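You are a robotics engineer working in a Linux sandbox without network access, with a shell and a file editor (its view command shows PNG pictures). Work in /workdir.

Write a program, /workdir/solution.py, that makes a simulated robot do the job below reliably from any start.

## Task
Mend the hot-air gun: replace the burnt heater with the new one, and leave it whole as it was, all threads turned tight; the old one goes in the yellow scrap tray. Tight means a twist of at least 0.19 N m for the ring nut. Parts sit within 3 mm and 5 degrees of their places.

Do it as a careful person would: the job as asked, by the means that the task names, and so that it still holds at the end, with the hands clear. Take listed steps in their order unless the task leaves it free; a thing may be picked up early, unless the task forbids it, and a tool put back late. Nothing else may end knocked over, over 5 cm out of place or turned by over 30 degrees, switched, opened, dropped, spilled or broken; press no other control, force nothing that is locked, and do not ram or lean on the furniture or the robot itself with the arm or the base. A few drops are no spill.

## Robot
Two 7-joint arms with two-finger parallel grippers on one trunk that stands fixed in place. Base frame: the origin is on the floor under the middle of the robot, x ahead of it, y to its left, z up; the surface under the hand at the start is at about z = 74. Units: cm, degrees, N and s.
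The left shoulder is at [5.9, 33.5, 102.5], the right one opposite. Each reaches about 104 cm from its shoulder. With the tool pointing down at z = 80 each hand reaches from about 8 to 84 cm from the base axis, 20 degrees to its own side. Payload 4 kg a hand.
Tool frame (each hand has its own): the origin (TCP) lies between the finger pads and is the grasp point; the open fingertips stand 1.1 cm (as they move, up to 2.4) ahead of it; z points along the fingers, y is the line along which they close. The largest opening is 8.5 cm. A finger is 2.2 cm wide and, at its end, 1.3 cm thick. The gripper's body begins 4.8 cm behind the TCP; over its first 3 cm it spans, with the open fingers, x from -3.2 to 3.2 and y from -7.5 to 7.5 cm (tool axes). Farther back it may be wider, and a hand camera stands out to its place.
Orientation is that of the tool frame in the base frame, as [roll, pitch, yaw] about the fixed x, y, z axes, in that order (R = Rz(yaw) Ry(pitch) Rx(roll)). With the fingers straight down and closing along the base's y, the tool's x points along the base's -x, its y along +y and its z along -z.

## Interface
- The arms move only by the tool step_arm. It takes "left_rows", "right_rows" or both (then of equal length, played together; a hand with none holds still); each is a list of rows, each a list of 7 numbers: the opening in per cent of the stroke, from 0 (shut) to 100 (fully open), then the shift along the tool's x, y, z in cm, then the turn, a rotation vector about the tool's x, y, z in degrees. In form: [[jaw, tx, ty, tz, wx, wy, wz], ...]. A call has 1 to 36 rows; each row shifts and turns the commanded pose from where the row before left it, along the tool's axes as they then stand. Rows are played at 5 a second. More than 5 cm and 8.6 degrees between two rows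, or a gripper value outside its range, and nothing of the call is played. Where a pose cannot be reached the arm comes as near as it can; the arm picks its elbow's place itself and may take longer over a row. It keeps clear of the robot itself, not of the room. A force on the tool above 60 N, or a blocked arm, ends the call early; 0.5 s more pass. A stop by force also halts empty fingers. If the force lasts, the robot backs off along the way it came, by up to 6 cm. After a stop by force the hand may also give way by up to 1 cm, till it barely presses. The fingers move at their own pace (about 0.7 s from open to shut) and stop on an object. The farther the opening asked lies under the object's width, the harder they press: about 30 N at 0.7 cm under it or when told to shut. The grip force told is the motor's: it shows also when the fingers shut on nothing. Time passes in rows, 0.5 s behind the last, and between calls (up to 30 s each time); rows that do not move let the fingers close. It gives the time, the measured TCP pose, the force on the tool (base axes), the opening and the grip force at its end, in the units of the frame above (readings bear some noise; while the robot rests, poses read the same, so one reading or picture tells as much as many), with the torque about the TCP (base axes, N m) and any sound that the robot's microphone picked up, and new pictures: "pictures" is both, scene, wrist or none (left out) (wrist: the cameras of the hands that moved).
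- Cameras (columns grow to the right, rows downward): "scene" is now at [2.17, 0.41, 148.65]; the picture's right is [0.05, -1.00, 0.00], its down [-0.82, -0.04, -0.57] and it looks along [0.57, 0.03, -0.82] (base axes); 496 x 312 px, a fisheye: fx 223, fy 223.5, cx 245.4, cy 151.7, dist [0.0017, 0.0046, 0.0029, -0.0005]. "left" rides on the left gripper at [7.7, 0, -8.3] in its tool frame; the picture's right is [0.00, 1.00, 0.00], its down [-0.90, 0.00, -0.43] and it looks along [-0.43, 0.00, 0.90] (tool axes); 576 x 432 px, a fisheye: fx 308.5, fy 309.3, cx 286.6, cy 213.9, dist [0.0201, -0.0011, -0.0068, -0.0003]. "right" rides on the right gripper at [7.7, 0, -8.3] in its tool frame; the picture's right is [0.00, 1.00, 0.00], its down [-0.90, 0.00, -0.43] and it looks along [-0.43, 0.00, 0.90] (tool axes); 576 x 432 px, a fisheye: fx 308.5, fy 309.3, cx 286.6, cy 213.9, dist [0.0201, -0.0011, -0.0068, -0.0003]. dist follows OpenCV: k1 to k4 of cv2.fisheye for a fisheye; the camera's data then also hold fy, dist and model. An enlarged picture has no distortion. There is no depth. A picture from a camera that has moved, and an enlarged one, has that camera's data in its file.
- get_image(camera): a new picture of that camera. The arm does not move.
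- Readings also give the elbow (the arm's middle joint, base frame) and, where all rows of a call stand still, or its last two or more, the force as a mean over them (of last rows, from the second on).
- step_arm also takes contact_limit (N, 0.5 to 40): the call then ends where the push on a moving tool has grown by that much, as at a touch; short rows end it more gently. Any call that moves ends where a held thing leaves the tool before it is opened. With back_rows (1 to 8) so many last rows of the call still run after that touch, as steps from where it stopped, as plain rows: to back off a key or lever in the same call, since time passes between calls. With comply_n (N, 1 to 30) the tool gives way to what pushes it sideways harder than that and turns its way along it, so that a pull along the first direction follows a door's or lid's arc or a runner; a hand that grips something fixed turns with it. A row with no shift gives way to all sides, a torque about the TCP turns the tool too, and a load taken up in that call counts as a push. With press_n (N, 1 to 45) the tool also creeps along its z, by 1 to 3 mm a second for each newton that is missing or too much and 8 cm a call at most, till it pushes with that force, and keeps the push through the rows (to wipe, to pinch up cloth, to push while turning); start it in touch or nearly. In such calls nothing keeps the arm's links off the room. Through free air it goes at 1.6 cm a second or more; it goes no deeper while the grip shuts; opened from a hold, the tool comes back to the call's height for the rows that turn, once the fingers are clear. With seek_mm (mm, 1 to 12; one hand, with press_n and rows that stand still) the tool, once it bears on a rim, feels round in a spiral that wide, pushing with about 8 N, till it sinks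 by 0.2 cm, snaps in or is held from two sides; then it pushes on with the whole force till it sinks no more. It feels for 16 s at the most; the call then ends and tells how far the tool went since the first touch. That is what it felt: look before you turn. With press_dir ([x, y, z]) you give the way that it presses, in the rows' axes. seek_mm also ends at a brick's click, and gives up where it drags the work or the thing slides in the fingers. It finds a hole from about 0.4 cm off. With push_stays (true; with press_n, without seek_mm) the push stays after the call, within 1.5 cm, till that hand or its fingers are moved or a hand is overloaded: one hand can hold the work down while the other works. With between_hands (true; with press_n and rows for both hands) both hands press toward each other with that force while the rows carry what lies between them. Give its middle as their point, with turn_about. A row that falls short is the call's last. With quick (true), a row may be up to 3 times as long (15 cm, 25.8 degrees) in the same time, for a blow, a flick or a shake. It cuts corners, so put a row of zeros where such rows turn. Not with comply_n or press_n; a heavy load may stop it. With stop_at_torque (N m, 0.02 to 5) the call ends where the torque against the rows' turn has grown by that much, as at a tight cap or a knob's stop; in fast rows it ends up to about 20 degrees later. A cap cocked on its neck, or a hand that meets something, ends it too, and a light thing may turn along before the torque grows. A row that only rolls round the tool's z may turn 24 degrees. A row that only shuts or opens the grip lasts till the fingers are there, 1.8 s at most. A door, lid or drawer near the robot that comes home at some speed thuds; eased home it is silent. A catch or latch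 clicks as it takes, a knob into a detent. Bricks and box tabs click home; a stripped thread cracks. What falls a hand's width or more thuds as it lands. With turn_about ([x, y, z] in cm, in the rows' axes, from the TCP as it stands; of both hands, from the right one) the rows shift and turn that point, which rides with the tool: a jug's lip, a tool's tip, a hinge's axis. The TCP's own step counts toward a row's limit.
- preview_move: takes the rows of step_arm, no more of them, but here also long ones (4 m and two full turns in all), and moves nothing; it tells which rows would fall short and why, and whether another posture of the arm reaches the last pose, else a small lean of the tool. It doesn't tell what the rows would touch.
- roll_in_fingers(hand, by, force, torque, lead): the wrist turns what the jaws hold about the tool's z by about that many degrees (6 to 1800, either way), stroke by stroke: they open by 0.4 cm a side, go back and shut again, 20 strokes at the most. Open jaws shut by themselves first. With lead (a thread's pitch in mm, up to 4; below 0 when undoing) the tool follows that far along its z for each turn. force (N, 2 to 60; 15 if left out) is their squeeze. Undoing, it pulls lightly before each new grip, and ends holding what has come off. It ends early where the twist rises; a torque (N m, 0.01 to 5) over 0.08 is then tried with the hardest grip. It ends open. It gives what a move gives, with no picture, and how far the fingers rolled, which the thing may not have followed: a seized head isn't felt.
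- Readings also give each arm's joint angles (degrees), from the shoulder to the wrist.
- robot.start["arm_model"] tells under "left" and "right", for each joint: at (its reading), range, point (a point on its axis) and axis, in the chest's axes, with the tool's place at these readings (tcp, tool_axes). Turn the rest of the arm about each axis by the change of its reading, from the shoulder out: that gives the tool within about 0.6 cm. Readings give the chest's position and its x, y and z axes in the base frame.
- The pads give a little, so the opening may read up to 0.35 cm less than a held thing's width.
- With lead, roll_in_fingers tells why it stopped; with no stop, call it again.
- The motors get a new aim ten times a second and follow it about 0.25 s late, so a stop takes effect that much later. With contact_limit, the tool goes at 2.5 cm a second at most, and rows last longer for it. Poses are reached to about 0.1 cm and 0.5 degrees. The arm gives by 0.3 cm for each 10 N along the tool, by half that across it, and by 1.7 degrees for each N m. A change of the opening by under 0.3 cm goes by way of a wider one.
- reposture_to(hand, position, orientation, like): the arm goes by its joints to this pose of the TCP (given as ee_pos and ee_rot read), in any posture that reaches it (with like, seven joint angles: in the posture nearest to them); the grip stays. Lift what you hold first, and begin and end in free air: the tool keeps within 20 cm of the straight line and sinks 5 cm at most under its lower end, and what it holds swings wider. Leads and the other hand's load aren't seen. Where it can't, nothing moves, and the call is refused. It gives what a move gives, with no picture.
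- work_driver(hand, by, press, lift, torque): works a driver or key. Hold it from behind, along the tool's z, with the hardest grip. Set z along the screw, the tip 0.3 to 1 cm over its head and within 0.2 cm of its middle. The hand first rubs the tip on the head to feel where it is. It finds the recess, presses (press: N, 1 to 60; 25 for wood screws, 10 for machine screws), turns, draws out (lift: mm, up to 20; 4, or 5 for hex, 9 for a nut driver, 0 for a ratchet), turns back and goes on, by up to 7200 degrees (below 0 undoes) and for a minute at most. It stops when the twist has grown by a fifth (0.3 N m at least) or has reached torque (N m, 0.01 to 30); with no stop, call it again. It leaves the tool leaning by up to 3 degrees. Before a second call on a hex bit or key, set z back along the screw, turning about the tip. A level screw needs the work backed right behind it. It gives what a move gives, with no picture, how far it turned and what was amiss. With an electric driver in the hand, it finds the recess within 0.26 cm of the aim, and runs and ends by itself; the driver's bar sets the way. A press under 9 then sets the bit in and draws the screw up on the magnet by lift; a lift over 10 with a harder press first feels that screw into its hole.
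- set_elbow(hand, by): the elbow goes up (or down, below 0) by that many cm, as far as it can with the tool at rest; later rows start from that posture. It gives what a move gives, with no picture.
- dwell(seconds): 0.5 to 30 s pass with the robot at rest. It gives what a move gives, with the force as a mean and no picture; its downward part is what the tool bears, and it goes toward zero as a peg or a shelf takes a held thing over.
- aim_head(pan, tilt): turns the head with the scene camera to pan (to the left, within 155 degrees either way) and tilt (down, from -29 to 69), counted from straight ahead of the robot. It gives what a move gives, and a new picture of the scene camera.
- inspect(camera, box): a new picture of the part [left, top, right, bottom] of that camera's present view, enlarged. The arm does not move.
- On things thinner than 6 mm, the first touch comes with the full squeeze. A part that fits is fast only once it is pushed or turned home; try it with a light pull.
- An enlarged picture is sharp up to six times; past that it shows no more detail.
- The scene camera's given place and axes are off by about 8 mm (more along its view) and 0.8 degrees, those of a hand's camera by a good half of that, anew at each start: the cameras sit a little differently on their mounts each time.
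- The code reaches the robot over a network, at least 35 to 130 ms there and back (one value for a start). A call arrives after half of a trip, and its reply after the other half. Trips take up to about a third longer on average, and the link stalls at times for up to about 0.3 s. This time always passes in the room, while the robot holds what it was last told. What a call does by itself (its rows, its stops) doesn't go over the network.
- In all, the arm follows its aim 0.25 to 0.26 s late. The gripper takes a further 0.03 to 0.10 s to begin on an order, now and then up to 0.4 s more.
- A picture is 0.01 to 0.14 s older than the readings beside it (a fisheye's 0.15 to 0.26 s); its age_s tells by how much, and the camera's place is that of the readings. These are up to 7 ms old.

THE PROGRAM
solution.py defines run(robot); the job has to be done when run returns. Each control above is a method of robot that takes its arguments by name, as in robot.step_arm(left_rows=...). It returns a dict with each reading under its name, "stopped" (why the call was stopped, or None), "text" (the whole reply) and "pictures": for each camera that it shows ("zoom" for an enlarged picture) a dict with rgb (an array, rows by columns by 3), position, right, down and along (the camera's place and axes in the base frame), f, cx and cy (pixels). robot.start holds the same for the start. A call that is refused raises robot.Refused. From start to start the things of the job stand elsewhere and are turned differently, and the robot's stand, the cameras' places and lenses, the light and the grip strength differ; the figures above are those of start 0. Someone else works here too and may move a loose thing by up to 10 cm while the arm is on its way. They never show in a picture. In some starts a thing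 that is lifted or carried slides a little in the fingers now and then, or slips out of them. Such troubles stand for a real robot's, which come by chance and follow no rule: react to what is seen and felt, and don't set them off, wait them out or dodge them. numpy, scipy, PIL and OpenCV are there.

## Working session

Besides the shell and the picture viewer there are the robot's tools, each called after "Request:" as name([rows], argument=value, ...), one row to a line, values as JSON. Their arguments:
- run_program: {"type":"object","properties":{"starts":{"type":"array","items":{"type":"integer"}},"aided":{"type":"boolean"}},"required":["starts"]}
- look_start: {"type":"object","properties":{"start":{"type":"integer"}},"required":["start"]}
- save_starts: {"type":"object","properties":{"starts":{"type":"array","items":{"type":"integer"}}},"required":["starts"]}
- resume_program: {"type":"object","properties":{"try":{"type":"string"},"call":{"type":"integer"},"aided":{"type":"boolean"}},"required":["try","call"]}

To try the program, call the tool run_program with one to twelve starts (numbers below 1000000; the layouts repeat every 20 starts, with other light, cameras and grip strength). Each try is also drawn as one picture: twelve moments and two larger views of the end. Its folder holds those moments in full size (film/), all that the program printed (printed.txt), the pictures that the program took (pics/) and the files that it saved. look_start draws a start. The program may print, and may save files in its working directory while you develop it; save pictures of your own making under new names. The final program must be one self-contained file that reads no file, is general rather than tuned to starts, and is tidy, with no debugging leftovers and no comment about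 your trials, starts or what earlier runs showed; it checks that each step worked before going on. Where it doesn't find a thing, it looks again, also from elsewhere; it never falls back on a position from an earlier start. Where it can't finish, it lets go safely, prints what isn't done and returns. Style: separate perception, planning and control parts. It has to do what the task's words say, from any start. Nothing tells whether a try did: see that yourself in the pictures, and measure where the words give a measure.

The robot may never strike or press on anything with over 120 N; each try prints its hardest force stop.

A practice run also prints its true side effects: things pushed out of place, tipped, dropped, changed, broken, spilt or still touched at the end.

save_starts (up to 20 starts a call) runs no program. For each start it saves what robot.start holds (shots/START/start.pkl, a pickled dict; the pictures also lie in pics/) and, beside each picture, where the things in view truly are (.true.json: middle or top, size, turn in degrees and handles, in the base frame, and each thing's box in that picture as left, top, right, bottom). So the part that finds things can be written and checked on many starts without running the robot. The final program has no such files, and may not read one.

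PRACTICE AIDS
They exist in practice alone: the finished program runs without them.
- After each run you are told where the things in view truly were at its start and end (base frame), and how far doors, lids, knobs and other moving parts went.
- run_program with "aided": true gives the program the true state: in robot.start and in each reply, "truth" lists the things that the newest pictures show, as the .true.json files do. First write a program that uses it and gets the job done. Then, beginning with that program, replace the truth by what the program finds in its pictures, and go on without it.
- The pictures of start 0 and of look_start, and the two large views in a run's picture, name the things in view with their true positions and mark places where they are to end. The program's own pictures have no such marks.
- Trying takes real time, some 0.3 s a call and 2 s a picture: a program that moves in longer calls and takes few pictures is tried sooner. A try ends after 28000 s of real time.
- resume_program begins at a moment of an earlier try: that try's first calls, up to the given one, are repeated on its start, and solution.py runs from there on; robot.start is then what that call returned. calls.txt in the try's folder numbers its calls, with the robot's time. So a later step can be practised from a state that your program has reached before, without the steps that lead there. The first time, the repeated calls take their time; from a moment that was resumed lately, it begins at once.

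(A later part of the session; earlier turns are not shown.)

```bash
cd /workdir && sed -n 285,352p src/60_job.py
```

```text
            self.travel(placing(self.held, spot + hover + SLIDE_MARGIN * UP, azimuth))
            self.check_hold()
            goal = placing(self.held, spot, azimuth)
            self.move(goal.shifted(hover))
            if abs(self.lower(goal)) < 0.45:
                self.turns[part] = azimuth - self.unturned
                self.let_stand()
                return
            avoid.append((spot, 4))
            self.lift(3)
        raise Failure(f"the {part.name} could not be set down")

    def fit(self):
        """Slides the held part down into or over what is on top of the gun, and lets go of it there."""
        part, hand, bench = self.part, self.hand, self.bench
        hover = (part.engage + part.skirt + 1.0) * UP
        azimuth, _ = self.approach(part, bench.neck + part.seat * UP, self.unturned)
        self.turns[part] = azimuth - self.unturned
        self.travel(placing(self.held, bench.neck + (part.seat + SLIDE_MARGIN) * UP + hover, azimuth))
        for attempt in range(10):
            self.check_hold()
            self.watch_gun()
            home = bench.neck + part.seat * UP
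            trial = 0.0 if attempt < 2 else 0.12 + 0.1 * (attempt > 5)
            goal = placing(self.held, home + trial * towards(90 * attempt + 45 * (attempt > 5)), azimuth)
            self.move(goal.shifted(hover), step=0.5)
            left = self.lower(goal)
            if 0.25 < left < part.engage - 0.7:
                left = self.lower(Pose(hand.aim.p * FLAT + goal.p[2] * UP, hand.aim.R), force=6.0)
            if -0.45 < left < 0.25:
                return self.let_stand()
            self.move(Pose(hand.aim.p * FLAT + (goal.p + hover)[2] * UP, hand.aim.R), step=1.0)
        raise Failure(f"the {part.name} doesn't go into its place")

    def discard(self):
        """Lays the held part down in the scrap tray."""
        part, hand, bench = self.part, self.hand, self.bench
        for attempt in range(6):
            goals = plan_laying(bench, self.reach, part, self.held)
            goal = next((goal for goal in goals if self.can_reach(goal, 12)), None)
            if goal is None:
                raise Failure("the hand can't get into the scrap tray")
            self.travel(goal.shifted(12 * UP))
            tray, held = bench.tray, self.held
            self.check_hold()
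            self.find_tray([self.cameras.wide()])
            skew = (bearing(bench.tray.R[:, 0]) - bearing(tray.R[:, 0]) + 90) % 180 - 90
            slid = np.linalg.norm(self.held.along(part.shape.middle) - held.along(part.shape.middle))
            if np.linalg.norm((bench.tray.p - tray.p) * FLAT) > 0.6 or abs(skew) > 5 or slid > 0.5 + 0.3 * attempt:
                continue
            goal = goal.shifted((bench.tray.p - tray.p) * FLAT)
            self.move(goal.shifted(3.5 * UP), step=1.5, contact_limit=5)
            if self.lower(goal.shifted(-0.6 * UP), force=2.0) < 1.2:
                self.let_go(part.width + LAYING_PLAY)
                del bench.places[part]
                self.move(hand.aim.shifted(14 * UP), step=1.5)
                if not tray_is_filled(self.cameras.wide(), bench.tray):
                    raise Dropped(part, "isn't in the tray")
                return
            self.move(goal.shifted(12 * UP))
        raise Failure(f"the {part.name} could not be laid in the tray")

    # ---------------------------------------------------------------- parts that have fallen
    def hover_over(self, part, pose, to_stand, blocked=()):
        """Brings the open hand over the best grasp of the lying part that is unlike the blocked ones. Gives it, or None."""
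        gap = part.width + PICKING_PLAY
        grasps = [grasp for grasp in plan_picking(self.bench, self.reach, part, pose, to_stand, 0.3 if to_stand else -1.2)
                  if all(np.linalg.norm(grasp.along(-8) - other.along(-8)) > 2.5 for other in blocked)]
```

```bash
cd /workdir && cat src/40_planning.py
```

```text
# ======================================================================================
# Planning
# ======================================================================================
SIDE_DIP = 20           # how far the hand points down when it holds an upright part
STAND_OFF = 7.0         # the hand looks at a part from this far back before it takes it
SHALLOW = 0.8           # the burnt heater is held this far out to the fingertips, to be laid down flat
LAYING_PLAY = 0.9       # how far the fingers open in the tray
PICKING_PLAY = 1.6      # how far they open round a part that lies
PICKING_HOVER = 6.0     # the hand looks at a lying part from this far over its grasp


class Part:
    """A loose part of the gun.

    grip: height of the grasp over its foot; seat: height of its foot over the neck when it is home;
    engage: how far it slides down over or into its mate; skirt: how far it reaches under its foot when carried;
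    bulk: (height, radius) of balls that cover it; standing: what shows of it in its place, if not all;
    lying: what shows of it when it lies; holds: the heights at which it can be gripped then, the best first;
    dips: how far the hand may point down when it takes the part standing, the best first.
    """

    def __init__(self, name, shape, width, grip, seat, engage, bulk, lying, holds, skirt=0.0, standing=None, dips=(SIDE_DIP, 45, 70)):
        self.name, self.shape, self.standing, self.lying = name, shape, standing or shape, lying
        self.width, self.grip, self.holds, self.dips = width, grip, holds, dips
        self.seat, self.engage, self.skirt, self.bulk = seat, engage, skirt, np.array(bulk, float)

    def balls(self, pose):
        return np.c_[pose.p + self.bulk[:, :1] * pose.R[:, 2], self.bulk[:, 1]]


def rod(radius, length):
    return [(h, radius) for h in np.linspace(radius, length - 0.6 * radius, int(length / radius) + 1)]


BARREL_SET = Part("barrel", BARREL, width=2.7, grip=4.6, seat=0.0, engage=6.2, skirt=NUT_HANG,
                  bulk=[(1.0, 2.2)] + rod(1.4, 9) + [(9.8, 0.6)], lying=LYING_BARREL, holds=(6.1, 6.8), dips=(SIDE_DIP,))
MICA_HOOD = Part("mica hood", HOOD, width=2.2, grip=4.4, seat=0.0, engage=6.0,
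                 bulk=rod(1.1, 6.2), lying=LYING_HOOD, holds=(4.4, 5.1, 3.1, 1.2))
OLD_ELEMENT, NEW_ELEMENT = (Part(name, HEATER, width=1.7, grip=6.0, seat=-SOCKET_DEPTH, engage=SOCKET_DEPTH, standing=SEATED_HEATER,
                                 bulk=rod(0.85, 7.8), lying=LYING_HEATER, holds=(5.8, 4.5, 6.7, 3.0, 1.2))
                            for name in ("burnt heater", "new heater"))
BOX_CORNERS = np.array(list(itertools.product((-1, 1), repeat=3)))


def ring(centre, radius, size):
    count = int(2 * np.pi * radius / size) + 1
    return np.array([[*(centre + radius * towards(a)), size] for a in np.linspace(0, 360, count, endpoint=False)])


class Bench:
    """What is known of the bench: the fixed things, and where each loose part is."""

    def __init__(self, neck):
        self.neck = np.array(neck, float)       # middle of the neck's top
        self.level = self.neck[2] - NECK_HEIGHT  # height of the mat
        self.mat = self.leaflet = self.tray = self.rack = None
        self.spots = []                         # where a part could stand, on the mat or on bare table
        self.places = {}                        # part: its pose, unless it is in the hand

    @property
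    def centre(self):
        return self.neck * FLAT + self.level * UP

    def note(self, part, foot):
        """Notes where the part stands. If it sits in the gun, that also tells where the gun is now."""
        self.places[part] = Pose(foot)
        if self.in_gun(part):
            self.move_gun(foot)
            self.places[part] = Pose(foot)

    def in_gun(self, part):
        return part in self.places and self.places[part].p[2] > self.level + NECK_HEIGHT / 2

    def is_home(self, part):
        return self.in_gun(part) and abs(self.places[part].p[2] - self.neck[2] - part.seat) < 0.3

    def neighbour(self, point, within, but):
        """The nearest other part that stands beside the gun within that distance of the point, or None."""
        distances = {part: np.linalg.norm((pose.p - point) * FLAT) for part, pose in self.places.items()
                     if part is not but and not self.in_gun(part)}
        return min((part for part in distances if distances[part] < within), key=distances.get, default=None)

    def in_tray(self, *points):
        return bool((np.abs(self.tray.inward(points)[:, :2]) < TRAY.half).all())

    def move_gun(self, point):
        """Puts the gun's axis through the point. If that is far off, the board has been pushed with all that is on it."""
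        shift = (point - self.neck) * FLAT
        pushed = np.linalg.norm(shift) > 0.6
        for part, pose in self.places.items():
            if self.in_gun(part) or (pushed and self.on_mat(pose.p) > 0):
                self.places[part] = pose.shifted(shift)
        self.neck = self.neck + shift
        if pushed:
            self.spots = ([spot + shift for spot in self.spots if self.on_mat(spot) > 0]
                          + [spot for spot in self.spots if max(self.on_mat(spot), self.on_mat(spot - shift)) < 0])
            self.mat, self.tray, self.rack = np.float32(self.mat + shift[:2]), self.tray.shifted(shift), self.rack + shift

    def balls(self, but=()):
        """Balls (x, y, z, radius) that cover everything that stands on the bench."""
        c = self.centre
        balls = [ring(c, 4.6, 0.8), ring(c + 3.4 * UP, 3.3, 1.0), ring(c + 5.6 * UP, 2.2, 1.1)]
        balls.append([[*(c + h * UP), 2.0] for h in np.arange(7, NECK_HEIGHT - 1, 1.3)])
        if self.rack is not None:
            balls += [ring(self.rack * FLAT + self.level * UP, 2.3, 0.7), [[*(self.rack + 0.4 * UP), 1.7]]]
        if self.tray is not None:
            x, y = TRAY.half - 0.2
            corners = [(x, y), (-x, y), (-x, -y), (x, -y), (x, y)]
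            edge = np.concatenate([np.linspace(a, b, 20) for a, b in zip(corners, corners[1:])])
            for height in (TRAY.height - 0.2, 1.0):
                balls.append(np.c_[self.tray.outward(np.c_[edge, np.full(len(edge), height)]), np.full(len(edge), 0.2)])
        balls += [part.balls(pose) for part, pose in self.places.items() if part not in but]
        return np.concatenate(balls)

    def room(self, tool, gap, balls, load=None, floor=True):
        """The least distance from the hand, and from the load (its balls in tool axes), to anything."""
        middles, halves = hand_boxes(gap)
        local = tool.inward(balls[:, :3])
        beyond = np.abs(local[:, None] - middles) - halves
        outside = np.linalg.norm(np.maximum(beyond, 0), axis=2) + np.minimum(beyond.max(2), 0)
        room = (outside - balls[:, 3:]).min()
        corners = tool.outward(middles[:, None] + halves[:, None] * BOX_CORNERS)
        room = min(room, corners[0 if floor else 2:, :, 2].min() - self.level)
        if self.leaflet is not None:
            x, _, z = self.leaflet.inward(corners.reshape(-1, 3)).T
            room = min(room, (x + 0.25 * z).min())
        if load is not None:
            room = min(room, (np.linalg.norm(local[:, None] - load[:, :3], axis=2) - balls[:, 3:] - load[:, 3]).min())
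            if floor:
                room = min(room, (tool.outward(load[:, :3])[:, 2] - load[:, 3]).min() - self.level)
        return float(room)

    def on_mat(self, point):
        """How far inside the mat's edge the point lies."""
        return cv2.pointPolygonTest(self.mat, (float(point[0]), float(point[1])), True)


class Reach:
    """Judges how comfortably the arm reaches a pose."""

    def __init__(self, start, side):
        model = start["arm_model"][side]
        joints = np.array(model["point"], float)
        self.shoulder = np.array(start["chest position"]) + joints[1] @ np.array(start["chest axes"])
        self.upper, self.fore, self.hand = np.linalg.norm(np.diff([*joints[1::2], model["tcp"]], axis=0), axis=1)

    def ease(self, tool):
        """Degrees left to the nearest joint's end, with the best elbow that stays high; under 0 is out of reach."""
        span = tool.along(-self.hand) - self.shoulder
        length = np.linalg.norm(span)
        cosine = (length ** 2 - self.upper ** 2 - self.fore ** 2) / (2 * self.upper * self.fore)
        if abs(cosine) >= 1:
            return -30 * abs(cosine)
        bend = np.degrees(np.arccos(cosine))
        way = span / length
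        left = unit(np.cross(UP, way))
        out = (self.upper ** 2 - self.fore ** 2 + length ** 2) / (2 * length)
        swivel = np.radians([0, 20, 40, 60])[:, None]
        elbow = out * way + np.sqrt(self.upper ** 2 - out ** 2) * (np.cos(swivel) * np.cross(way, left) + np.sin(swivel) * left)
        forearm = unit(span - elbow) @ tool.R
        pitch = np.degrees(np.arccos(np.clip(forearm[:, 2], -1, 1)))
        twist = -np.degrees(np.arctan2(forearm[:, 1], -forearm[:, 0]))
        twist = np.abs(twist) if attitude_angles(tool.R)[1] > 60 else twist
        return float(min((bend - 12) * 0.7, 142 - bend, np.minimum(115 - pitch, twist - 8).max()))


def side_grasp(part, foot, azimuth, dip=SIDE_DIP):
    """The tool's pose that holds an upright part standing there."""
    return Pose(foot + part.grip * UP, attitude(azimuth, dip))


def placing(held, foot, azimuth):
    """The tool's pose that stands the held part (its pose in tool axes) upright on that spot."""
    R = attitude(azimuth, SIDE_DIP)
    axis = R @ held.R[:, 2]
    lean = np.degrees(np.arccos(np.clip(axis[2], -1, 1)))
    if lean > 0.8:
        R = turn(unit(np.cross(axis, UP)) * lean) @ R
    return Pose(foot - R @ held.p, R)


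def backed(tool, distance=STAND_OFF):
    return Pose(tool.along(-distance), tool.R)


def working_gap(part):
    return part.width + 2.6


def fingertips(gap):
    """The corners of the two finger pads, in tool axes."""
    middles, halves = hand_boxes(gap)
    return (middles[:2, None] + halves[:2, None] * BOX_CORNERS).reshape(-1, 3)


def can_stand(held):
    """Whether a part that is held like this can be stood on its foot with the hand clear of the mat."""
    return 10 < np.degrees(np.arctan2(-held.R[2, 2], held.R[0, 2])) < 50 and grip_height(held) > 3.5


def plan_swing(bench, reach):
    """The azimuths between which the hand swings to turn the nut."""
    nut = bench.neck + 0.6 * UP
    balls = bench.balls(but=list(bench.places))
    balls = balls[balls[:, 2] < bench.level + 9]
    usable = [az for az in range(40, 136, 2)
              if reach.ease(Pose(nut, attitude(az, SIDE_DIP))) > 6
              and bench.room(Pose(nut, attitude(az, SIDE_DIP)), 5.6, balls) > 1.5]
    if len(usable) < 8:
        raise Failure("the hand has no room to turn the nut")
    high = min(usable[-1], max(usable[0], 60) + 50)
    return max(usable[0], high - 50), high


def plan_usual_azimuth(bench, reach):
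    """The azimuth that suits both the gun and the new heater's rack, so that parts are carried without a turn."""
    def merit(azimuth):
        grasps = [side_grasp(NEW_ELEMENT, foot, azimuth) for foot in (bench.rack, bench.neck)]
        return min(22, *(reach.ease(pose) for grasp in grasps for pose in (grasp, backed(grasp)))) - 0.1 * abs(azimuth - 88)

    return max(range(70, 111, 3), key=merit)


def grasp_merit(bench, reach, part, foot, azimuth, balls, dip=SIDE_DIP):
    """The least room, and the least ease, of the hand while it comes down, takes or leaves an upright part."""
    grasp = side_grasp(part, foot, azimuth, dip)
    poses = [grasp, backed(grasp), backed(grasp, STAND_OFF / 2), grasp.shifted(6 * UP), backed(grasp).shifted(6 * UP)]
    ease = min(reach.ease(pose) for pose in poses)
    return (min(bench.room(pose, working_gap(part), balls) for pose in poses) if ease > 0 else -9), ease


def plan_approach(bench, reach, part, foot, wanted, blocked=(), rooms=(1.0, 0.3)):
    """The azimuth and dip from which the hand gets at an upright part, or None: the wanted azimuth, or the nearest that will do."""
    balls = bench.balls(but=[part])
    choices = sorted(wanted + np.arange(-90, 91, 10), key=lambda azimuth: abs(azimuth - wanted))
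    choices = [azimuth for azimuth in choices if all(abs(azimuth - other) > 15 for other in blocked)]
    for dip, least, azimuth in itertools.product(part.dips, rooms, choices):
        room, ease = grasp_merit(bench, reach, part, foot, azimuth, balls, dip)
        if room > least and ease > 5 * least:
            return azimuth, dip
    return None


def plan_spots(bench, views):
    """Spots on the mat, and those beside it on the working hand's side at which a view shows bare table."""
    spots = []
    for spot in bench.centre + lattice((13.5, 28.5, 0), (1.5, 1.5, 1)):
        inside, table = bench.on_mat(spot), spot - MAT_THICKNESS * UP
        if inside > 0:
            spots.append(spot)
        elif spot[1] > bench.mat[:, 1].max() + 1 and any(is_bare(view, table) for view in views):
            spots.append(table)
    return spots


def plan_parking(bench, reach, part, usual, avoid=()):
    """A free spot for the part, and the hand's azimuth there.

    It leaves the hand room at the new heater and in the tray. avoid: points, each with the distance to keep from it.
    """
    grasp = side_grasp(NEW_ELEMENT, bench.rack, usual)
    burnt = backed(side_grasp(OLD_ELEMENT, np.zeros(3), usual), SHALLOW).inverse()
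    later = [(pose, working_gap(NEW_ELEMENT)) for pose in (grasp, backed(grasp))]
    later += [(pose, OLD_ELEMENT.width + LAYING_PLAY) for pose in plan_laying(bench, reach, OLD_ELEMENT, burnt, 1)]
    balls = bench.balls(but=[part])
    low = balls[balls[:, 2] - balls[:, 3] < bench.level + 12]
    options = []
    for spot in bench.spots:
        free = (np.linalg.norm((low[:, :3] - spot) * FLAT, axis=1) - low[:, 3]).min() - part.bulk[:, 1].max()
        level = abs(bench.on_mat(spot)) - part.bulk[:, 1].max()
        if free < 1.2 or level < 0.4 or any(np.linalg.norm(spot - point) < distance for point, distance in avoid):
            continue
        spare = min(bench.room(tool, gap, part.balls(Pose(spot))) for tool, gap in later)
        merit = min(free, 3) + min(level, 2) + 2 * min(spare, 2.5) - 8 * (spare < 1.1)
        merit -= 0.08 * np.linalg.norm(spot - bench.centre)
        options += [(merit - 0.03 * abs(swing), spot, usual + swing) for swing in (0, -15, 15, -30, 30)]
    best = None
    for merit, foot, azimuth in sorted(options, key=lambda option: -option[0]):
        if best and merit + 6 < best[0]:
            break
        room, ease = grasp_merit(bench, reach, part, foot, azimuth, balls)
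        merit += 2 * min(room, 2) + 0.1 * min(ease, 20)
        if room > 0.8 and ease > 6 and (best is None or merit > best[0]):
            best = merit, foot, azimuth
    if best is None:
        raise Failure(f"there is no room for the {part.name}")
    return best[1:]


def plan_laying(bench, reach, part, held, count=6):
    """Poses of the tool that lay the held part down in the tray, the best first."""
    balls = bench.balls(but=[part])
    rim = np.abs(bench.tray.inward(balls[:, :3]) - [0, 0, 1.5]).dot(np.diag(1 / np.r_[TRAY.half, 1.0])).max(1) < 1
    load = part.balls(held)
    gap = part.width + LAYING_PLAY
    tips = fingertips(part.width)
    length_way = bearing(bench.tray.R[:, 0])
    options = []
    for end, skew, dip, bank in itertools.product((0, 180), range(-30, 31, 10), range(70, 121, 10), range(-30, 31, 10)):
        azimuth = (length_way + end + skew + 30) % 360 - 30
        R = attitude(azimuth, dip, bank)
        body = load[:, :3] @ R.T
        lowest = min((body[:, 2] - load[:, 3]).min(), (tips @ R.T)[:, 2].min())
        fall = body[:, 2].mean() - part.width / 2 - lowest
        tool = Pose(bench.tray.along(TRAY.floor - lowest) - body.mean(0) * FLAT, R)
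        ease = min(reach.ease(tool), reach.ease(tool.shifted(12 * UP)))
        if ease > 3 and fall < 2.1 and -15 < azimuth < 290:
            cost = 1.2 * fall + 0.02 * abs(skew) + 0.02 * abs(bank) + 0.002 * abs(azimuth - 90) - 0.1 * min(ease, 20)
            options.append((cost, tool))
    shifts = lattice((1.2, 0.8, 0), (1.2, 0.8, 1)) @ bench.tray.R.T
    plans = []
    for cost, middle in sorted(options, key=lambda option: option[0]):
        if len(plans) >= count and cost - 5 > plans[count - 1][0]:
            break
        for tool in (middle.shifted(shift) for shift in shifts):
            inside = bench.room(tool, gap, balls[rim], load, floor=False)
            if inside < 0.25:
                continue
            around = min(bench.room(tool.shifted(lift * UP), gap, balls[~rim], load, floor=False) for lift in (0, 4, 8))
            if around > 0.4:
                plans.append((cost - 3 * min(inside, 0.7) - 1.5 * min(around, 2), tool))
        plans.sort(key=lambda plan: plan[0])
    return [tool for _, tool in plans[:count]]


def plan_picking(bench, reach, part, pose, to_stand, least=0.3):
    """Poses of the tool that grip a lying part from above with at least that room, the best first.

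    to_stand: so that the part can be stood up.
    """
    if to_stand:
        ways = [(height, 180, pose.lean + dip) for dip in (SIDE_DIP, SIDE_DIP + 8, SIDE_DIP - 6) for height in part.holds if height > 4]
    else:
        ways = [(height, end, dip) for dip in (90, 70, 50, 35) for height in part.holds for end in (180, 0)]
    balls, options = bench.balls(but=[part]), []
    for (rank, (height, end, dip)), bank in itertools.product(enumerate(ways), (0, -10, 10)):
        R = turn(bank * pose.R[:, 2]) @ attitude(bearing(pose.R[:, 2]) + end, dip)
        overhang = -(fingertips(part.width) @ R.T)[:, 2].min() - part.width / 2 + 0.1
        centred = backed(Pose(pose.along(height), R), overhang / -R[2, 2])
        lifts = np.array([0, 3, PICKING_HOVER, 12])[:, None] * UP
        ease = min(reach.ease(centred.shifted(lift)) for lift in lifts)
        if ease < 3 or not -20 < attitude_angles(R)[0] < 295:
            continue
        for aside in (0,) if to_stand else (0, -0.6, 0.6, -1.2, 1.2):
            tool = centred.shifted(aside * unit(R[:, 1] * FLAT))
            room = min(bench.room(tool.shifted(lift), part.width + PICKING_PLAY, balls, floor=False) for lift in lifts)
            if room > least:
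                comfort = 0.02 * min(ease, 15) - 0.3 * rank / len(ways) - 0.025 * abs(bank) - 0.5 * abs(aside)
                options.append((min(room, 1.0) + comfort, tool))
            if room > 0.7:
                break
    return [tool for _, tool in sorted(options, key=lambda option: -option[0])]


def plan_relaying(bench, reach, part, held, dip):
    """Poses of the tool that lay the held part in the open, where it can be gripped to be stood up, whichever end is its top."""
    shape, balls = part.lying, bench.balls(but=[part])

    def openness(spot):
        free = (np.linalg.norm((balls[:, :3] - spot) * FLAT, axis=1) - balls[:, 3]).min()
        return min(free, 9) + 2 * min(abs(bench.on_mat(spot)), 4) - 0.2 * np.linalg.norm(spot - bench.centre)

    for spot in sorted(bench.spots, key=openness, reverse=True)[:400:4]:
        for azimuth in (90, 60, 120, 30, 150, 0, 180):
            R = attitude(azimuth, dip)
            tool = Pose(spot + part.width / 2 * UP - R @ held.along(shape.middle), R)
            pose = lying(shape, spot + part.width / 2 * UP, bearing(R @ held.R[:, 2]))
            ends = [pose, end_for_end(shape, pose)] if part.shape.holes else [pose]
            room = bench.room(tool.shifted(UP), part.width + PICKING_PLAY, balls, part.balls(held), floor=False)
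            if room > 1 and reach.ease(tool) > 5 and all(plan_picking(bench, reach, part, end, True) for end in ends):
                yield tool


def glide(start, goal, step=3.0, swing=8.0):
    """Poses, a row apart, from start (left out) to goal. The hand turns far about the vertical only pointing down."""
    first, last = attitude_angles(start.R), attitude_angles(goal.R)
    knots = [first, last]
    if abs(first[0] - last[0]) > 45 and min(first[1], last[1]) < 60 < max(first[1], last[1]):
        knots.insert(1, np.array([first[0] if first[1] < last[1] else last[0], 85, 0]))
    sums = np.r_[0, np.cumsum(np.abs(np.diff(knots, axis=0)).sum(1) + 1e-6)]
    count = max(1, int(np.ceil(np.linalg.norm(goal.p - start.p) / step)))
    while True:
        poses = [Pose(start.p + t * (goal.p - start.p),
                      attitude(*(np.interp(t * sums[-1], sums, column) for column in np.transpose(knots))))
                 for t in np.linspace(0, 1, count + 1)]
        widest = max(np.linalg.norm(turn_between(a.R, b.R)) for a, b in zip(poses, poses[1:]))
        if widest <= swing:
            return poses[1:]
        count = max(count + 1, int(count * widest / swing))


def plan_wiggles(tool):
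    """Ways to twist and to rock the held barrel about its axis, each a list of poses; the gentler ones first."""
    pivot = tool.p - 3 * UP
    for twist, rock in ((2, 2.0), (3, 3.0)):
        steps = [*range(1, twist), *range(twist, -twist, -1), *range(-twist, 1)]
        yield [tool.turned(7.5 * step * UP, pivot) for step in steps]
        yield [tool.turned(rock * towards(azimuth), pivot) for azimuth in range(0, 720, 45)] + [tool]


def plan_route(bench, reach, start, goal, gap, load=None, but=()):
    """Corners of the lowest way to the goal (up, across, down) that keeps hand and load clear of things."""
    balls = bench.balls(but=but)
    best = None
    for height in np.arange(min(start.p[2], goal.p[2]), bench.level + 42, 2.0):
        first, second = (pose.shifted(max(height - pose.p[2], 0) * UP) for pose in (start, goal))
        across = glide(first, second, step=1.5)
        ends = min(bench.room(pose, gap, balls, load) for pose in (start, goal))
        room = min(bench.room(pose, gap, balls, load) for pose in across)
        corners = [pose for pose, end in ((first, start), (second, goal)) if pose.p[2] > end.p[2] + 0.1] + [goal]
        if room > np.clip(ends - 0.2, 1.0, 2.0):
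            return corners
        if best is None or room > best[0]:
            best = room, corners
    if best[0] < 0:
        raise Failure("the hand finds no clear way")
    return best[1]
```

```bash
cd /workdir && cat src/50_control.py src/20_shapes.py dev/hooks.py build.sh
```

```text
# ======================================================================================
# Control: one hand and the cameras
# ======================================================================================
class Hand:
    """One arm with its gripper. Rows are steps from the commanded pose, so that pose is followed here."""

    def __init__(self, robot, side):
        self.robot, self.side = robot, side
        self.read(robot.start)
        self.aim, self.trust, self.gap = self.pose, 1, min(self.opening, FULL_GAP)

    def read(self, reply):
        self.reply = reply
        angles = reply[f"{self.side}_ee_rot"]
        self.pose = Pose(reply[f"{self.side}_ee_pos"], Rotation.from_euler("xyz", angles, degrees=True).as_matrix())
        self.force, self.torque = np.array(reply[f"{self.side}_force"]), np.array(reply[f"{self.side}_torque"])
        self.opening, self.elbow = reply[f"{self.side}_opening"], np.array(reply[f"{self.side}_elbow"])

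    def rows(self, poses, gaps):
        return [[float(v) for v in (np.clip(100 * gap / FULL_GAP, 0, 100), *a.inward(b.p), *turn_between(a.R, b.R))]
                for a, b, gap in zip([self.aim] + poses, poses, gaps)]

    def play(self, poses, gaps=None, **options):
        """Goes through the poses, a row each. True if it came to the last one."""
        gaps = gaps or [self.gap] * len(poses)
        for first in range(0, len(poses), 36):
            batch = poses[first:first + 36]
            rows = self.rows(batch, gaps[first:])
            self.read(self.robot.step_arm(**{f"{self.side}_rows": rows}, pictures="none", **options))
            self.gap = gaps[first + len(batch) - 1]
            miss = self.pose.p - batch[-1].p
            twist = turn_between(batch[-1].R, self.pose.R)
            if self.reply["stopped"] or np.linalg.norm(miss) > 0.7 or np.linalg.norm(twist) > 3:
                self.aim, self.trust = self.pose, 1
                return False
            if np.abs(np.array(rows)[:, 1:]).max() > 1e-6:
                self.trust = min(self.trust + 1, 8)
                self.aim = Pose(batch[-1].p + miss / self.trust, batch[-1].R @ turn(twist / self.trust))
        return True

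    def move(self, *corners, step=3.0, gap=None, **options):
        """Goes in straight lines by way of the corners, and rests a moment at each."""
        poses = [self.aim]
        for corner in corners:
            if np.linalg.norm(turn_between(poses[-1].R, corner.R)) < 0.3:
                corner = Pose(corner.p, poses[-1].R)
            poses += glide(poses[-1], corner, step)
            poses.append(poses[-1])
        return self.play(poses[1:], [self.gap if gap is None else gap] * (len(poses) - 1), **options)

    def can_follow(self, *corners):
        """Asks the robot whether the whole way is in reach."""
        poses = [self.aim]
        for corner in corners:
            poses += glide(poses[-1], corner, step=12, swing=20)
        rows = self.rows(poses[1:], [self.gap] * len(poses))
        return "short" not in self.robot.preview_move(**{f"{self.side}_rows": rows})["text"]

    def take_posture(self, pose, joints):
        """Goes by its joints to the pose, in the posture nearest to those angles."""
        angles = Rotation.from_matrix(pose.R).as_euler("xyz", degrees=True)
        with contextlib.suppress(self.robot.Refused):
            self.read(self.robot.reposture_to(hand=self.side, position=pose.p.tolist(), orientation=angles.tolist(), like=joints))
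        self.aim, self.trust = self.pose, 1

    def set_gap(self, gap):
        self.play([self.aim], [gap])

    def raise_elbow(self, least):
        if self.elbow[2] < least:
            try:
                self.read(self.robot.set_elbow(hand=self.side, by=float(least + 8 - self.elbow[2])))
            except self.robot.Refused:
                return
            self.aim, self.trust = self.pose, 1


class Cameras:
    """Takes pictures with the head's camera and with that of the working hand."""

    def __init__(self, robot, hand):
        self.robot, self.hand = robot, hand
        self.lens = robot.start["pictures"][hand.side]
        self.head = robot.start["pictures"]["scene"]
        self.rig = hand.pose.inverse() @ View(self.lens).given
        self.mount, self.head_mount = np.zeros(6), np.zeros(6)

    def tool_at(self, view):
        """Where the tool was when the hand's camera took this picture."""
        return view.given @ self.rig.inverse()

    def from_tool(self, tool):
        """The view, without a picture, of the hand's camera at that pose of the tool."""
        eye = tool @ self.rig
        return View({**self.lens, "position": eye.p, **dict(zip(("right", "down", "along"), eye.R.T))}, self.mount)

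    def wide(self):
        side = self.hand.side
        return View(self.robot.get_image(camera=side)["pictures"][side], self.mount)

    def aim_head(self, pan, tilt):
        self.head = self.robot.aim_head(pan=pan, tilt=tilt)["pictures"]["scene"]

    def enlarged(self, camera, whole, points, margin):
        """A square part of the whole view that holds the points with margin cm round them; None if they don't show."""
        points = np.array(points)
        pixels = whole.project(points)
        if not whole.shows(pixels.mean(0), 10):
            return None
        pads = np.array([[margin * whole.scale(point)] for point in points])
        low, high = (pixels - pads).min(0), (pixels + pads).max(0)
        size = np.array(whole.rgb.shape[1::-1])
        half = np.clip((high - low).max() / 2, size[0] / 12, size[1] / 2 - 1)
        middle = np.clip((low + high) / 2, half, size - half)
        box = [int(v) for v in (*(middle - half), *(middle + half))]
        return self.robot.inspect(camera=camera, box=box)["pictures"]["zoom"]

    def close(self, points, margin):
        picture = self.enlarged(self.hand.side, self.from_tool(self.hand.pose), points, margin)
        return picture and View(picture, self.mount)

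    def close_from_head(self, points, margin):
        picture = self.enlarged("scene", View(self.head, self.head_mount), points, margin)
        return picture and View(picture, self.head_mount)

    def upright(self, shape, foot, reach=1.0, **options):
        """Looks for an upright shape near that place. Gives its sighting if it is there."""
        view = self.close([foot + shape.height * UP, foot + shape.hull[0, 0] * UP], shape.radius + reach + 0.3)
        sighting = view and sight_upright(view, shape, foot, reach, **options)
        return sighting if sighting and sighting.quality > GOOD_FIT else None

    def with_head(self, sighting):
        """The sighting's pose, made exact along the hand camera's line of sight by the head's view from the side."""
        pose, shape = sighting.pose, sighting.shape
        view = self.close_from_head([pose.along(shape.middle)], 7)
        if view is None:
            return pose
        second = Sighting(view, shape, pose, hand=(self.hand.pose, self.hand.opening))
        second.search(lattice((0.5, 0.5, 0), (0.07, 0.07, 1)) @ view.eye.R.T, 0.07)
        prior, spread, axes, pivot = sighting.bounds
        second.refine(np.r_[0.3, 0.3, 0.3, spread[3:]], axes, pivot)
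        return fuse(sighting, second) if second.quality > 0.45 else pose


# ======================================================================================
# Perception: shapes of the parts
# ======================================================================================
def circle(radius, height, centre=(0.0, 0.0), spacing=0.14):
    """Points and tangents of a level circle."""
    a = np.linspace(0, 2 * np.pi, max(8, int(2 * np.pi * radius / spacing)), endpoint=False)
    points = np.stack([centre[0] + radius * np.cos(a), centre[1] + radius * np.sin(a), 0 * a + height], 1)
    return points, np.stack([-np.sin(a), np.cos(a), 0 * a], 1)


class Lathed:
    """A part that is round about its axis.

    hull: (height, radius) from foot to top; rims: (height, radius) of circles that show;
    flanks: (height, radius, height, radius) of walls whose outline shows;
    holes: (height, pitch radius, radius) of the six holes in its top.
    """
    spins = (0,)

    def __init__(self, hull, rims, flanks, holes=None):
        self.hull, self.rims, self.flanks, self.holes = np.array(hull, float), rims, flanks, holes
        self.height, self.radius = self.hull[-1, 0], self.hull[:, 1].max()
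        self.middle = (self.hull[0, 0] + self.height) / 2
        if holes:
            self.spins = range(0, 60, 10)

    def contains(self, points):
        radius = np.interp(points[..., 2], *self.hull.T, left=0, right=0)
        return np.hypot(points[..., 0], points[..., 1]) < radius - 0.04

    def outline(self, eye, marks=True):
        """Points and tangents of the edges that show from the eye, in the part's frame; marks: with the holes."""
        pieces = [circle(radius, height) for height, radius in self.rims]
        if self.holes and marks:
            height, pitch, radius = self.holes
            pieces += [circle(radius, height, pitch * towards(a)) for a in range(0, 360, 60)]
        for h0, r0, h1, r1 in self.flanks:
            cosine = (r0 + (r1 - r0) * (eye[2] - h0) / (h1 - h0)) / (np.hypot(*eye[:2]) + 1e-9)
            for side in (-1, 1) if abs(cosine) < 0.95 else ():
                out = towards(bearing(eye) + side * np.degrees(np.arccos(cosine)))
                low, high = r0 * out + h0 * UP, r1 * out + h1 * UP
                count = max(2, int(np.linalg.norm(np.cross(high - low, unit(eye - high))) / 0.14))
                pieces.append((np.linspace(low, high, count), np.tile(unit(high - low), (count, 1))))
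        points, tangents = (np.concatenate(column) for column in zip(*pieces))
        rays = points[:, None] + unit(eye - points)[:, None] * np.geomspace(0.15, 16, 36)[:, None]
        shown = ~self.contains(rays).any(1)
        return points[shown], tangents[shown]


class TrayShape:
    """The scrap tray; x runs along its length."""
    half, height, middle, floor = np.array([6.0, 3.5]), 2.4, 1.2, 0.4
    spins = (0,)

    def outline(self, eye, marks=True):
        points, tangents = [], []
        for along, across in ((0, 1), (1, 0)):
            for side in (-1, 1):
                facing = side * eye[across] > self.half[across]
                for t in np.arange(0.8 - self.half[along], self.half[along] - 0.7, 0.4):
                    point = np.array([0.0, 0.0, 0.0 if facing else self.height])
                    point[along], point[across] = t, side * (self.half[across] - 0.3 * facing)
                    points.append(point)
                    tangents.append(np.eye(3)[along])
        return np.array(points), np.array(tangents)


def hand_boxes(gap):
    """Middles and half sizes, in tool axes, of boxes that cover the hand at that opening."""
    tip, half = 2.4 - 1.3 * (gap / FULL_GAP) ** 2, gap / 2
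    spans = [((-1.1, side * half, tip - 3.8), (1.1, side * (half + 1.3), tip)) for side in (-1, 1)]
    spans += [((-1.9, side * half, -4.8), (1.9, side * (half + 3.2), tip - 3.6)) for side in (-1, 1)]
    wide = 6.3 + 1.2 * gap / FULL_GAP
    spans += [((-2.2, -wide, -9.5), (2.2, wide, -4.8)), ((-3.5, -3.8, -12), (3.5, 3.8, -4.8)),
              ((-4.4, -4.4, -33), (4.4, 4.4, -12)), ((-5.4, -2.5, -13.5), (0, 2.5, -7.8)), ((3, -2.4, -12), (10, 2.4, -6.6))]
    first, second = np.array(spans, float).transpose(1, 0, 2)
    return (first + second) / 2, np.abs(second - first) / 2


FULL_GAP = 8.5          # the fingers' widest opening
MAT_SIZE, MAT_THICKNESS = (27.5, 39.5), 0.9
NECK_HEIGHT = 13.7      # top of the handle's neck over the mat
RIBS_DEPTH = 4.5        # middle of the handle's blue ribs under the neck's top
SOCKET_DEPTH = 1.8      # how deep a heater sits in the neck
RACK_HEIGHT = 0.4       # foot of the new heater over the mat
NUT_HANG = 1.0          # how far the loose nut hangs under the barrel's foot
NUT_TRAVEL = 0.6        # the nut's way from loose to tight
THREAD_PITCH = 0.2

BARREL = Lathed(hull=[(0, 1.35), (7.78, 1.35), (8.7, 0.52), (10.2, 0.52)],
                rims=[(10.2, 0.52), (10.2, 0.42), (8.7, 0.52), (7.78, 1.35), (6.46, 1.35), (4.75, 1.35)],
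                flanks=[(3.0, 1.35, 7.7, 1.35), (7.78, 1.35, 8.7, 0.52), (8.8, 0.52, 10.15, 0.52)])
SEATED_HEATER = Lathed(hull=[(0, 0.85), (7.8, 0.85)], rims=[(7.68, 0.86)],
                       flanks=[(2.3, 0.83, 7.7, 0.83)], holes=(7.8, 0.45, 0.1))
HEATER = Lathed(hull=[(0, 0.85), (7.8, 0.85)], rims=[(7.68, 0.86), (0, 0.84)],
                flanks=[(0.1, 0.84, 7.7, 0.83)], holes=(7.8, 0.45, 0.1))
HOOD = Lathed(hull=[(0, 1.1), (6.2, 1.1)], rims=[(6.12, 1.09), (0, 1.1)],
              flanks=[(0.1, 1.1, 6.0, 1.1)], holes=(6.2, 0.61, 0.17))
LYING_BARREL = Lathed(hull=BARREL.hull, rims=[(10.2, 0.52), (8.7, 0.52), (7.78, 1.35), (6.46, 1.35)],
                      flanks=[(4.7, 1.35, 7.7, 1.35)] + BARREL.flanks[1:])
LYING_HEATER = Lathed(hull=[(0, 0.85), (2.45, 0.85), (2.45, 0.78), (7.3, 0.78), (7.3, 0.85), (7.8, 0.85)],
                      rims=[(7.77, 0.85), (0.03, 0.85)],
                      flanks=[(0.1, 0.85, 2.4, 0.85), (2.6, 0.78, 7.2, 0.78), (7.35, 0.85, 7.7, 0.85)])
LYING_HOOD = Lathed(hull=HOOD.hull, rims=[(6.17, 1.1), (0.03, 1.1)], flanks=[(0.1, 1.1, 6.1, 1.1)])
NECK = Lathed(hull=[(-2.5, 1.95), (-1.2, 1.95), (-1.2, 1.6), (0, 1.6)], rims=[(0, 1.6), (0, 1.0), (-1.2, 1.95)], flanks=[])
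NUT = Lathed(hull=[(0, 2.1), (2.3, 2.1), (2.7, 1.7), (2.7, 1.35), (9, 1.35)], rims=[(2.7, 1.45), (0, 2.0)],
             flanks=[(0.2, 2.12, 2.2, 2.12), (2.3, 2.05, 2.7, 1.75)])
TRAY = TrayShape()


# ---- development hooks
np.set_printoptions(precision=2, suppress=True, linewidth=200)
_TRUTH = {}
_LAST = {}
def _name(shape, pose):
    if shape in (HEATER, SEATED_HEATER, LYING_HEATER):
        c = pose.along(3.9); d = lambda n: np.linalg.norm(c - _TRUTH[n]['centre']) if n in _TRUTH else 99
        return min(('new heater', 'burnt heater'), key=d), 3.9
    return {id(LYING_BARREL): ('steel barrel', 3.85), id(LYING_HOOD): ('mica hood', 3.1), id(BARREL): ('steel barrel', 3.85), id(HOOD): ('mica hood', 3.1), id(NECK): ('hot-air gun handle', -6.6)}.get(id(shape), ('?', 0))
class _Spy:
    def __init__(s, robot): s.r = robot; s.start = robot.start; s.Refused = robot.Refused; s.n = 0; s.t = 0
    def __getattr__(s, name):
        def call(**kw):
            r = getattr(s.r, name)(**kw); s.n += 1; s.t = r.get('t', s.t); s.last = r
            if r.get('truth'):
                _TRUTH.clear(); _TRUTH.update({t['name']: t for t in r['truth']})
                for k, t in _TRUTH.items():
                    p = np.array(t.get('centre', t.get('top', [0, 0, 0])))
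                    held = _J and _J.part and _J.part.name.split()[-1] in k + (' barrel' if k in ('ring nut', 'air nozzle') else '')
                    if k in _LAST and np.linalg.norm(p - _LAST[k]) > 0.9 and not held and k not in ('ring nut', 'air nozzle', 'heat shield ring'): _log('   *moved', k, _LAST[k], '->', p, t.get('tilt'))
                    _LAST[k] = p
                    if held: del _LAST[k]
            extra = [l for l in r['text'].split('\n') if not l.startswith(('t:', 'left_', 'right_', 'chest', 'head pan', 'truth', 'left joints allow', 'right joints allow')) and l.strip()]
            if extra and name in ('step_arm', 'preview_move', 'set_elbow', 'dwell', 'reposture_to'):
                e = ' '.join(extra).replace('(left hand): ', '').replace('; the commanded pose is now the measured one', '').replace('the force on the tool changed by as much as', 'contact').replace('stopped in ', '').replace(" was asked; the commanded pose now lies on the row's line, as far along as the tool got", '')
                if 'every row' not in e: _log(f'   !{name} {e[:230]}', r.get('left_ee_pos', ''), r.get('left_force', ''), r.get('left_opening', ''))
            return r
        return call
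def _log(*a): print(f'[{_S.n} {_S.t:.0f}]', *a)
def _err(shape, pose):
    name, h = _name(shape, pose); t = _TRUTH.get(name)
    return f"{name} err {pose.along(h) - t['centre']} tilt {pose.lean:.1f}/{t.get('tilt')}" if t and 'centre' in t else f'{name} at {pose.p} lean {pose.lean:.1f}'
def _wrap(cls, name, after):
    f = getattr(cls, name)
    def g(self, *a, **k):
        r = f(self, *a, **k); after(self, r, *a, **k); return r
    setattr(cls, name, g)
def _spy(name, after):
    f = globals()[name]
    def g(*a, **k):
        r = f(*a, **k); after(r, *a, **k); return r
    globals()[name] = g
_spy('sight_upright', lambda s, view, shape, foot, *a, **k: _log('  see', _err(shape, s.pose), f'q {s.quality:.2f} off {s.pose.p - foot}'))
_spy('sight_held', lambda s, view, tool, part, held: _log('  held', _err(part.shape, s.pose), f'q {s.quality:.2f} grip {(tool.inverse() @ s.pose).along(part.grip)} slid {(tool.inverse() @ s.pose).p - held.p}'))
_spy('fuse', lambda p, a, b: _log('    fused', _err(a.shape, p), f'q2 {b.quality:.2f} by {p.p - a.pose.p}'))
_spy('sight_perched', lambda s, view, shape, *a: _log('  perched', _err(shape, s.pose), f'q {s.quality:.2f}'))
_spy('find_lying', lambda s, view, shape, spot: _log('  lying', _err(shape, s.pose), f'q {s.quality:.2f} spot {spot}'))
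def _near(s, view, shape, pose, *a, hand=None):
    if hand: _log('  near', _err(shape, s.pose), f'q {s.quality:.2f}')
_spy('sight_lying', _near)
for _n in ('hood_is_down', 'tray_is_filled', 'is_pale', 'can_stand', 'shows_holes'): _spy(_n, lambda r, *a, _n=_n: _log('  ', _n, r))
_spy('find_tray', lambda s, *a: _log('  tray', s and (s.pose.p, round(bearing(s.pose.R[:, 0])), round(s.quality, 2)), _TRUTH.get('scrap yellow', {}).get('top')))
def _state(self, n, r): _log(n, r if r is not None else '', self.hand.pose.p, attitude_angles(self.hand.pose.R).round(), 'q', np.round(self.hand.reply['left_joint angles']), 'elbow', self.hand.elbow.round())
for _n in ('take', 'park', 'fit', 'discard', 'undo_nut', 'do_up_nut', 'pick_up', 'grip', 'recover_from_gun', 'lay_aside', 'recover', 'make_room'):
    if hasattr(Job, _n): _wrap(Job, _n, lambda self, r, *a, _n=_n, **k: _state(self, _n, r))
for _n in ('lower', 'nut_height'): _wrap(Job, _n, lambda self, r, *a, _n=_n, **k: _log(_n, round(r, 2)))
_wrap(Job, 'see_ribs', lambda self, r: _log('  ribs', r - self.bench.neck - (0 if self.ribs is None else self.ribs)))
_wrap(Job, 'hover_over', lambda self, r, part, pose, to_stand, *a: _log('hover', to_stand, r and (r.p, attitude_angles(r.R).round())))
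_ln = Job.leave_nut
def _leave(self): _log('twist', self.hand.torque[2]); _ln(self)
Job.leave_nut = _leave
_wrap(Job, 'survey', lambda self, r: _log('survey mount', self.cameras.mount, 'neck', self.bench.neck, 'head', self.cameras.head_mount, 'leaflet', self.bench.leaflet and (self.bench.leaflet.inward(self.bench.centre)[0].round(1), round(bearing(self.bench.leaflet.R[:, 0]))), 'usual', self.usual, 'swing', self.swing, 'spots', len(self.bench.spots), sum(s[2] < self.bench.level - 0.5 for s in self.bench.spots)))
_J = None
_wrap(Hand, 'take_posture', lambda self, r, *a: _log('posture', self.pose.p, np.round(self.reply['left_joint angles']), self.elbow))
_wrap(Job, '__init__', lambda self, r, *a: globals().update(_J=self))
def _steps(self, f=Job.steps):
    import traceback
    def guard(g):
        def h():
            try: g()
            except Dropped as d: _log('DROPPED', d); print('dropped:', d); raise
            except Exception: _log(traceback.format_exc().replace('\n', '\n[ ')); raise
        return h
    return [(n, guard(g)) for n, g in f(self)]
Job.steps = _steps
_wd = Job.withdraw
def _withdraw(self):
    _wd(self)
    if 'Stopped' in _BUF.getvalue():
        _S.get_image(camera='scene'); _log('end', {k: (t.get('centre'), t.get('tilt')) for k, t in _TRUTH.items()})
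        for v in self.overviews(): pass
Job.withdraw = _withdraw
_run = run
def run(robot):
    global _S, _BUF
    import io, contextlib, traceback, sys
    _S = _Spy(robot); _BUF = buf = io.StringIO()
    with contextlib.redirect_stdout(buf):
        try: _run(_S)
        except Exception: print(traceback.format_exc())
    open('log.txt', 'w').write(buf.getvalue())
    print('\n'.join(l[:160] for l in buf.getvalue().strip().split('\n') if not l.startswith('['))[-300:])
#!/bin/bash
cd /workdir; if [ "$1" = dev ]; then cat src/*.py dev/hooks.py > solution.py; else cat src/*.py > solution.py; fi; python3 -m py_compile solution.py
```

```bash
cd /workdir && grep -n -E "lower|fit|Stopped|contact" runs/033_start74/log.txt | sed -n 1,100p | cut -c1-220; cat dev/exp_jam.py
```

```text
27:[96 227]    !step_arm row 9 contact [54.69, 2.8, 79.58] [-0.4, -0.3, 0.7] 2.66
28:[97 228] lower -0.08
37:[112 252]    !step_arm row 8 contact [61.98, 4.15, 79.31] [0.3, -0.7, 1.1] 2.1
38:[113 253] lower -0.14
48:[130 282]    !step_arm row 10 contact [63.51, -11.11, 80.47] [0.0, -0.3, 0.5] 1.67
49:[131 282] lower 0.83
61:[150 306]    !step_arm row 9 contact [53.15, -7.54, 92.78] [1.6, 0.2, 0.2] 1.63
62:[151 306] lower 0.03
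65:[155 310] fit  [53.34 -0.99 95.25] [88. 20. -0.] q [-30.  71. -70.  97. -14.  30.  98.] elbow [ 40.  54. 117.]
72:[167 331]    !step_arm row 19 contact [53.09, -8.01, 92.9] [0.5, 0.6, 1.3] 2.1
73:[168 332] lower 0.04
76:[172 335] fit  [53.33 -1.57 95.3 ] [88. 20. -0.] q [-30.  72. -71.  97. -12.  29.  96.] elbow [ 40.  54. 116.]
83:[184 354]    !step_arm row 8 contact [53.15, -7.96, 98.95] [0.5, 0.1, 0.3] 2.65
84:[185 354] lower 5.86
88:[191 360]    !step_arm row 8 contact [53.13, -7.9, 98.95] [-0.2, 0.3, 1.2] 2.65
89:[192 360] lower 5.84
93:[198 365]    !step_arm row 7 contact [52.93, -7.92, 99.31] [0.0, -0.6, 0.1] 2.65
94:[199 366] lower 6.23
98:[205 371]    !step_arm row 8 contact [53.08, -7.95, 98.95] [0.2, 0.6, 0.1] 2.65
99:[206 372] lower 5.85
103:[212 377]    !step_arm row 8 contact [53.07, -8.01, 98.99] [0.6, 0.2, 1.4] 2.65
104:[213 378] lower 5.92
108:[219 383]    !step_arm row 8 contact [53.22, -7.81, 98.98] [0.7, -0.2, 0.3] 2.65
109:[220 384] lower 5.91
113:[226 389]    !step_arm row 8 contact [53.05, -8.05, 99.01] [0.2, 0.8, 0.1] 2.65
114:[227 390] lower 5.88
118:[233 395]    !step_arm row 7 contact [53.2, -8.14, 99.28] [-0.2, 0.2, 0.1] 2.65
119:[234 396] lower 6.21
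123:[240 401]    !step_arm row 8 contact [53.21, -7.93, 98.97] [-1.0, -0.3, 0.0] 2.65
124:[241 402] lower 5.88
128:[247 407]    !step_arm row 7 contact [52.9, -7.73, 99.32] [0.1, -1.0, 0.7] 2.65
129:[248 408] lower 6.24
138:[     self.fit()
142:[   File "solution.py", line 1583, in fit
146:Stopped: the barrel doesn't go into its place. Not done: put the barrel back; turn the ring nut tight.
149:[253 419]    !step_arm row 9 contact [54.65, 2.58, 79.39] [0.4, -0.5, 0.6] 2.65
150:[254 419] lower -0.09

def run(robot):
    np.set_printoptions(precision=2, suppress=True, linewidth=200)
    hand = Hand(robot, 'left'); hand.gap = 1.9
    top = hand.pose; print(top.p)
    for dx, dy in [(53.4, -7.86), (53.55, -7.86), (52.85, -7.86), (53.3, -8.16), (53.3, -7.96), (53.3, -7.56), (53.0, -8.1), (53.0, -7.6)]:
        start = Pose([dx, dy, 100.2], top.R)
        hand.move(start, step=0.5); line = f'{dx} {dy}'
        ok = hand.move(Pose([*hand.aim.p[:2], 97.6], hand.aim.R), step=0.4, contact_limit=3)
        line += f' | {hand.pose.p - [53.25, -7.86, 93.09]} {hand.force.round(1)}'
        if not ok:
            t = hand.reply['t']
            r = robot.step_arm(left_rows=[[100 * 1.9 / 8.5, 0, 0, 0, 0, 0, 0]] * 2, press_n=5, seek_mm=4, press_dir=(-hand.aim.R[2]).tolist(), pictures='none')
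            hand.read(r); hand.aim, hand.trust = hand.pose, 1
            line += f' seek {hand.pose.p - [53.25, -7.86, 93.09]} {hand.force.round(1)} {r["t"] - t:.1f}s ' + ' '.join(l for l in r['text'].split('\n') if not l.startswith(('t:', 'left_', 'right_', 'chest', 'head pan', 'truth')))[:300]
        print(line)
        hand.move(Pose([*hand.aim.p[:2], 100.2], hand.aim.R), step=0.5)
        T = {t['name']: t for t in robot.get_image(camera='scene')['truth']}
        print('    ', {k[:5]: T[k].get('centre') for k in ('steel barrel', 'mica hood') if k in T}, hand.pose.p)
```

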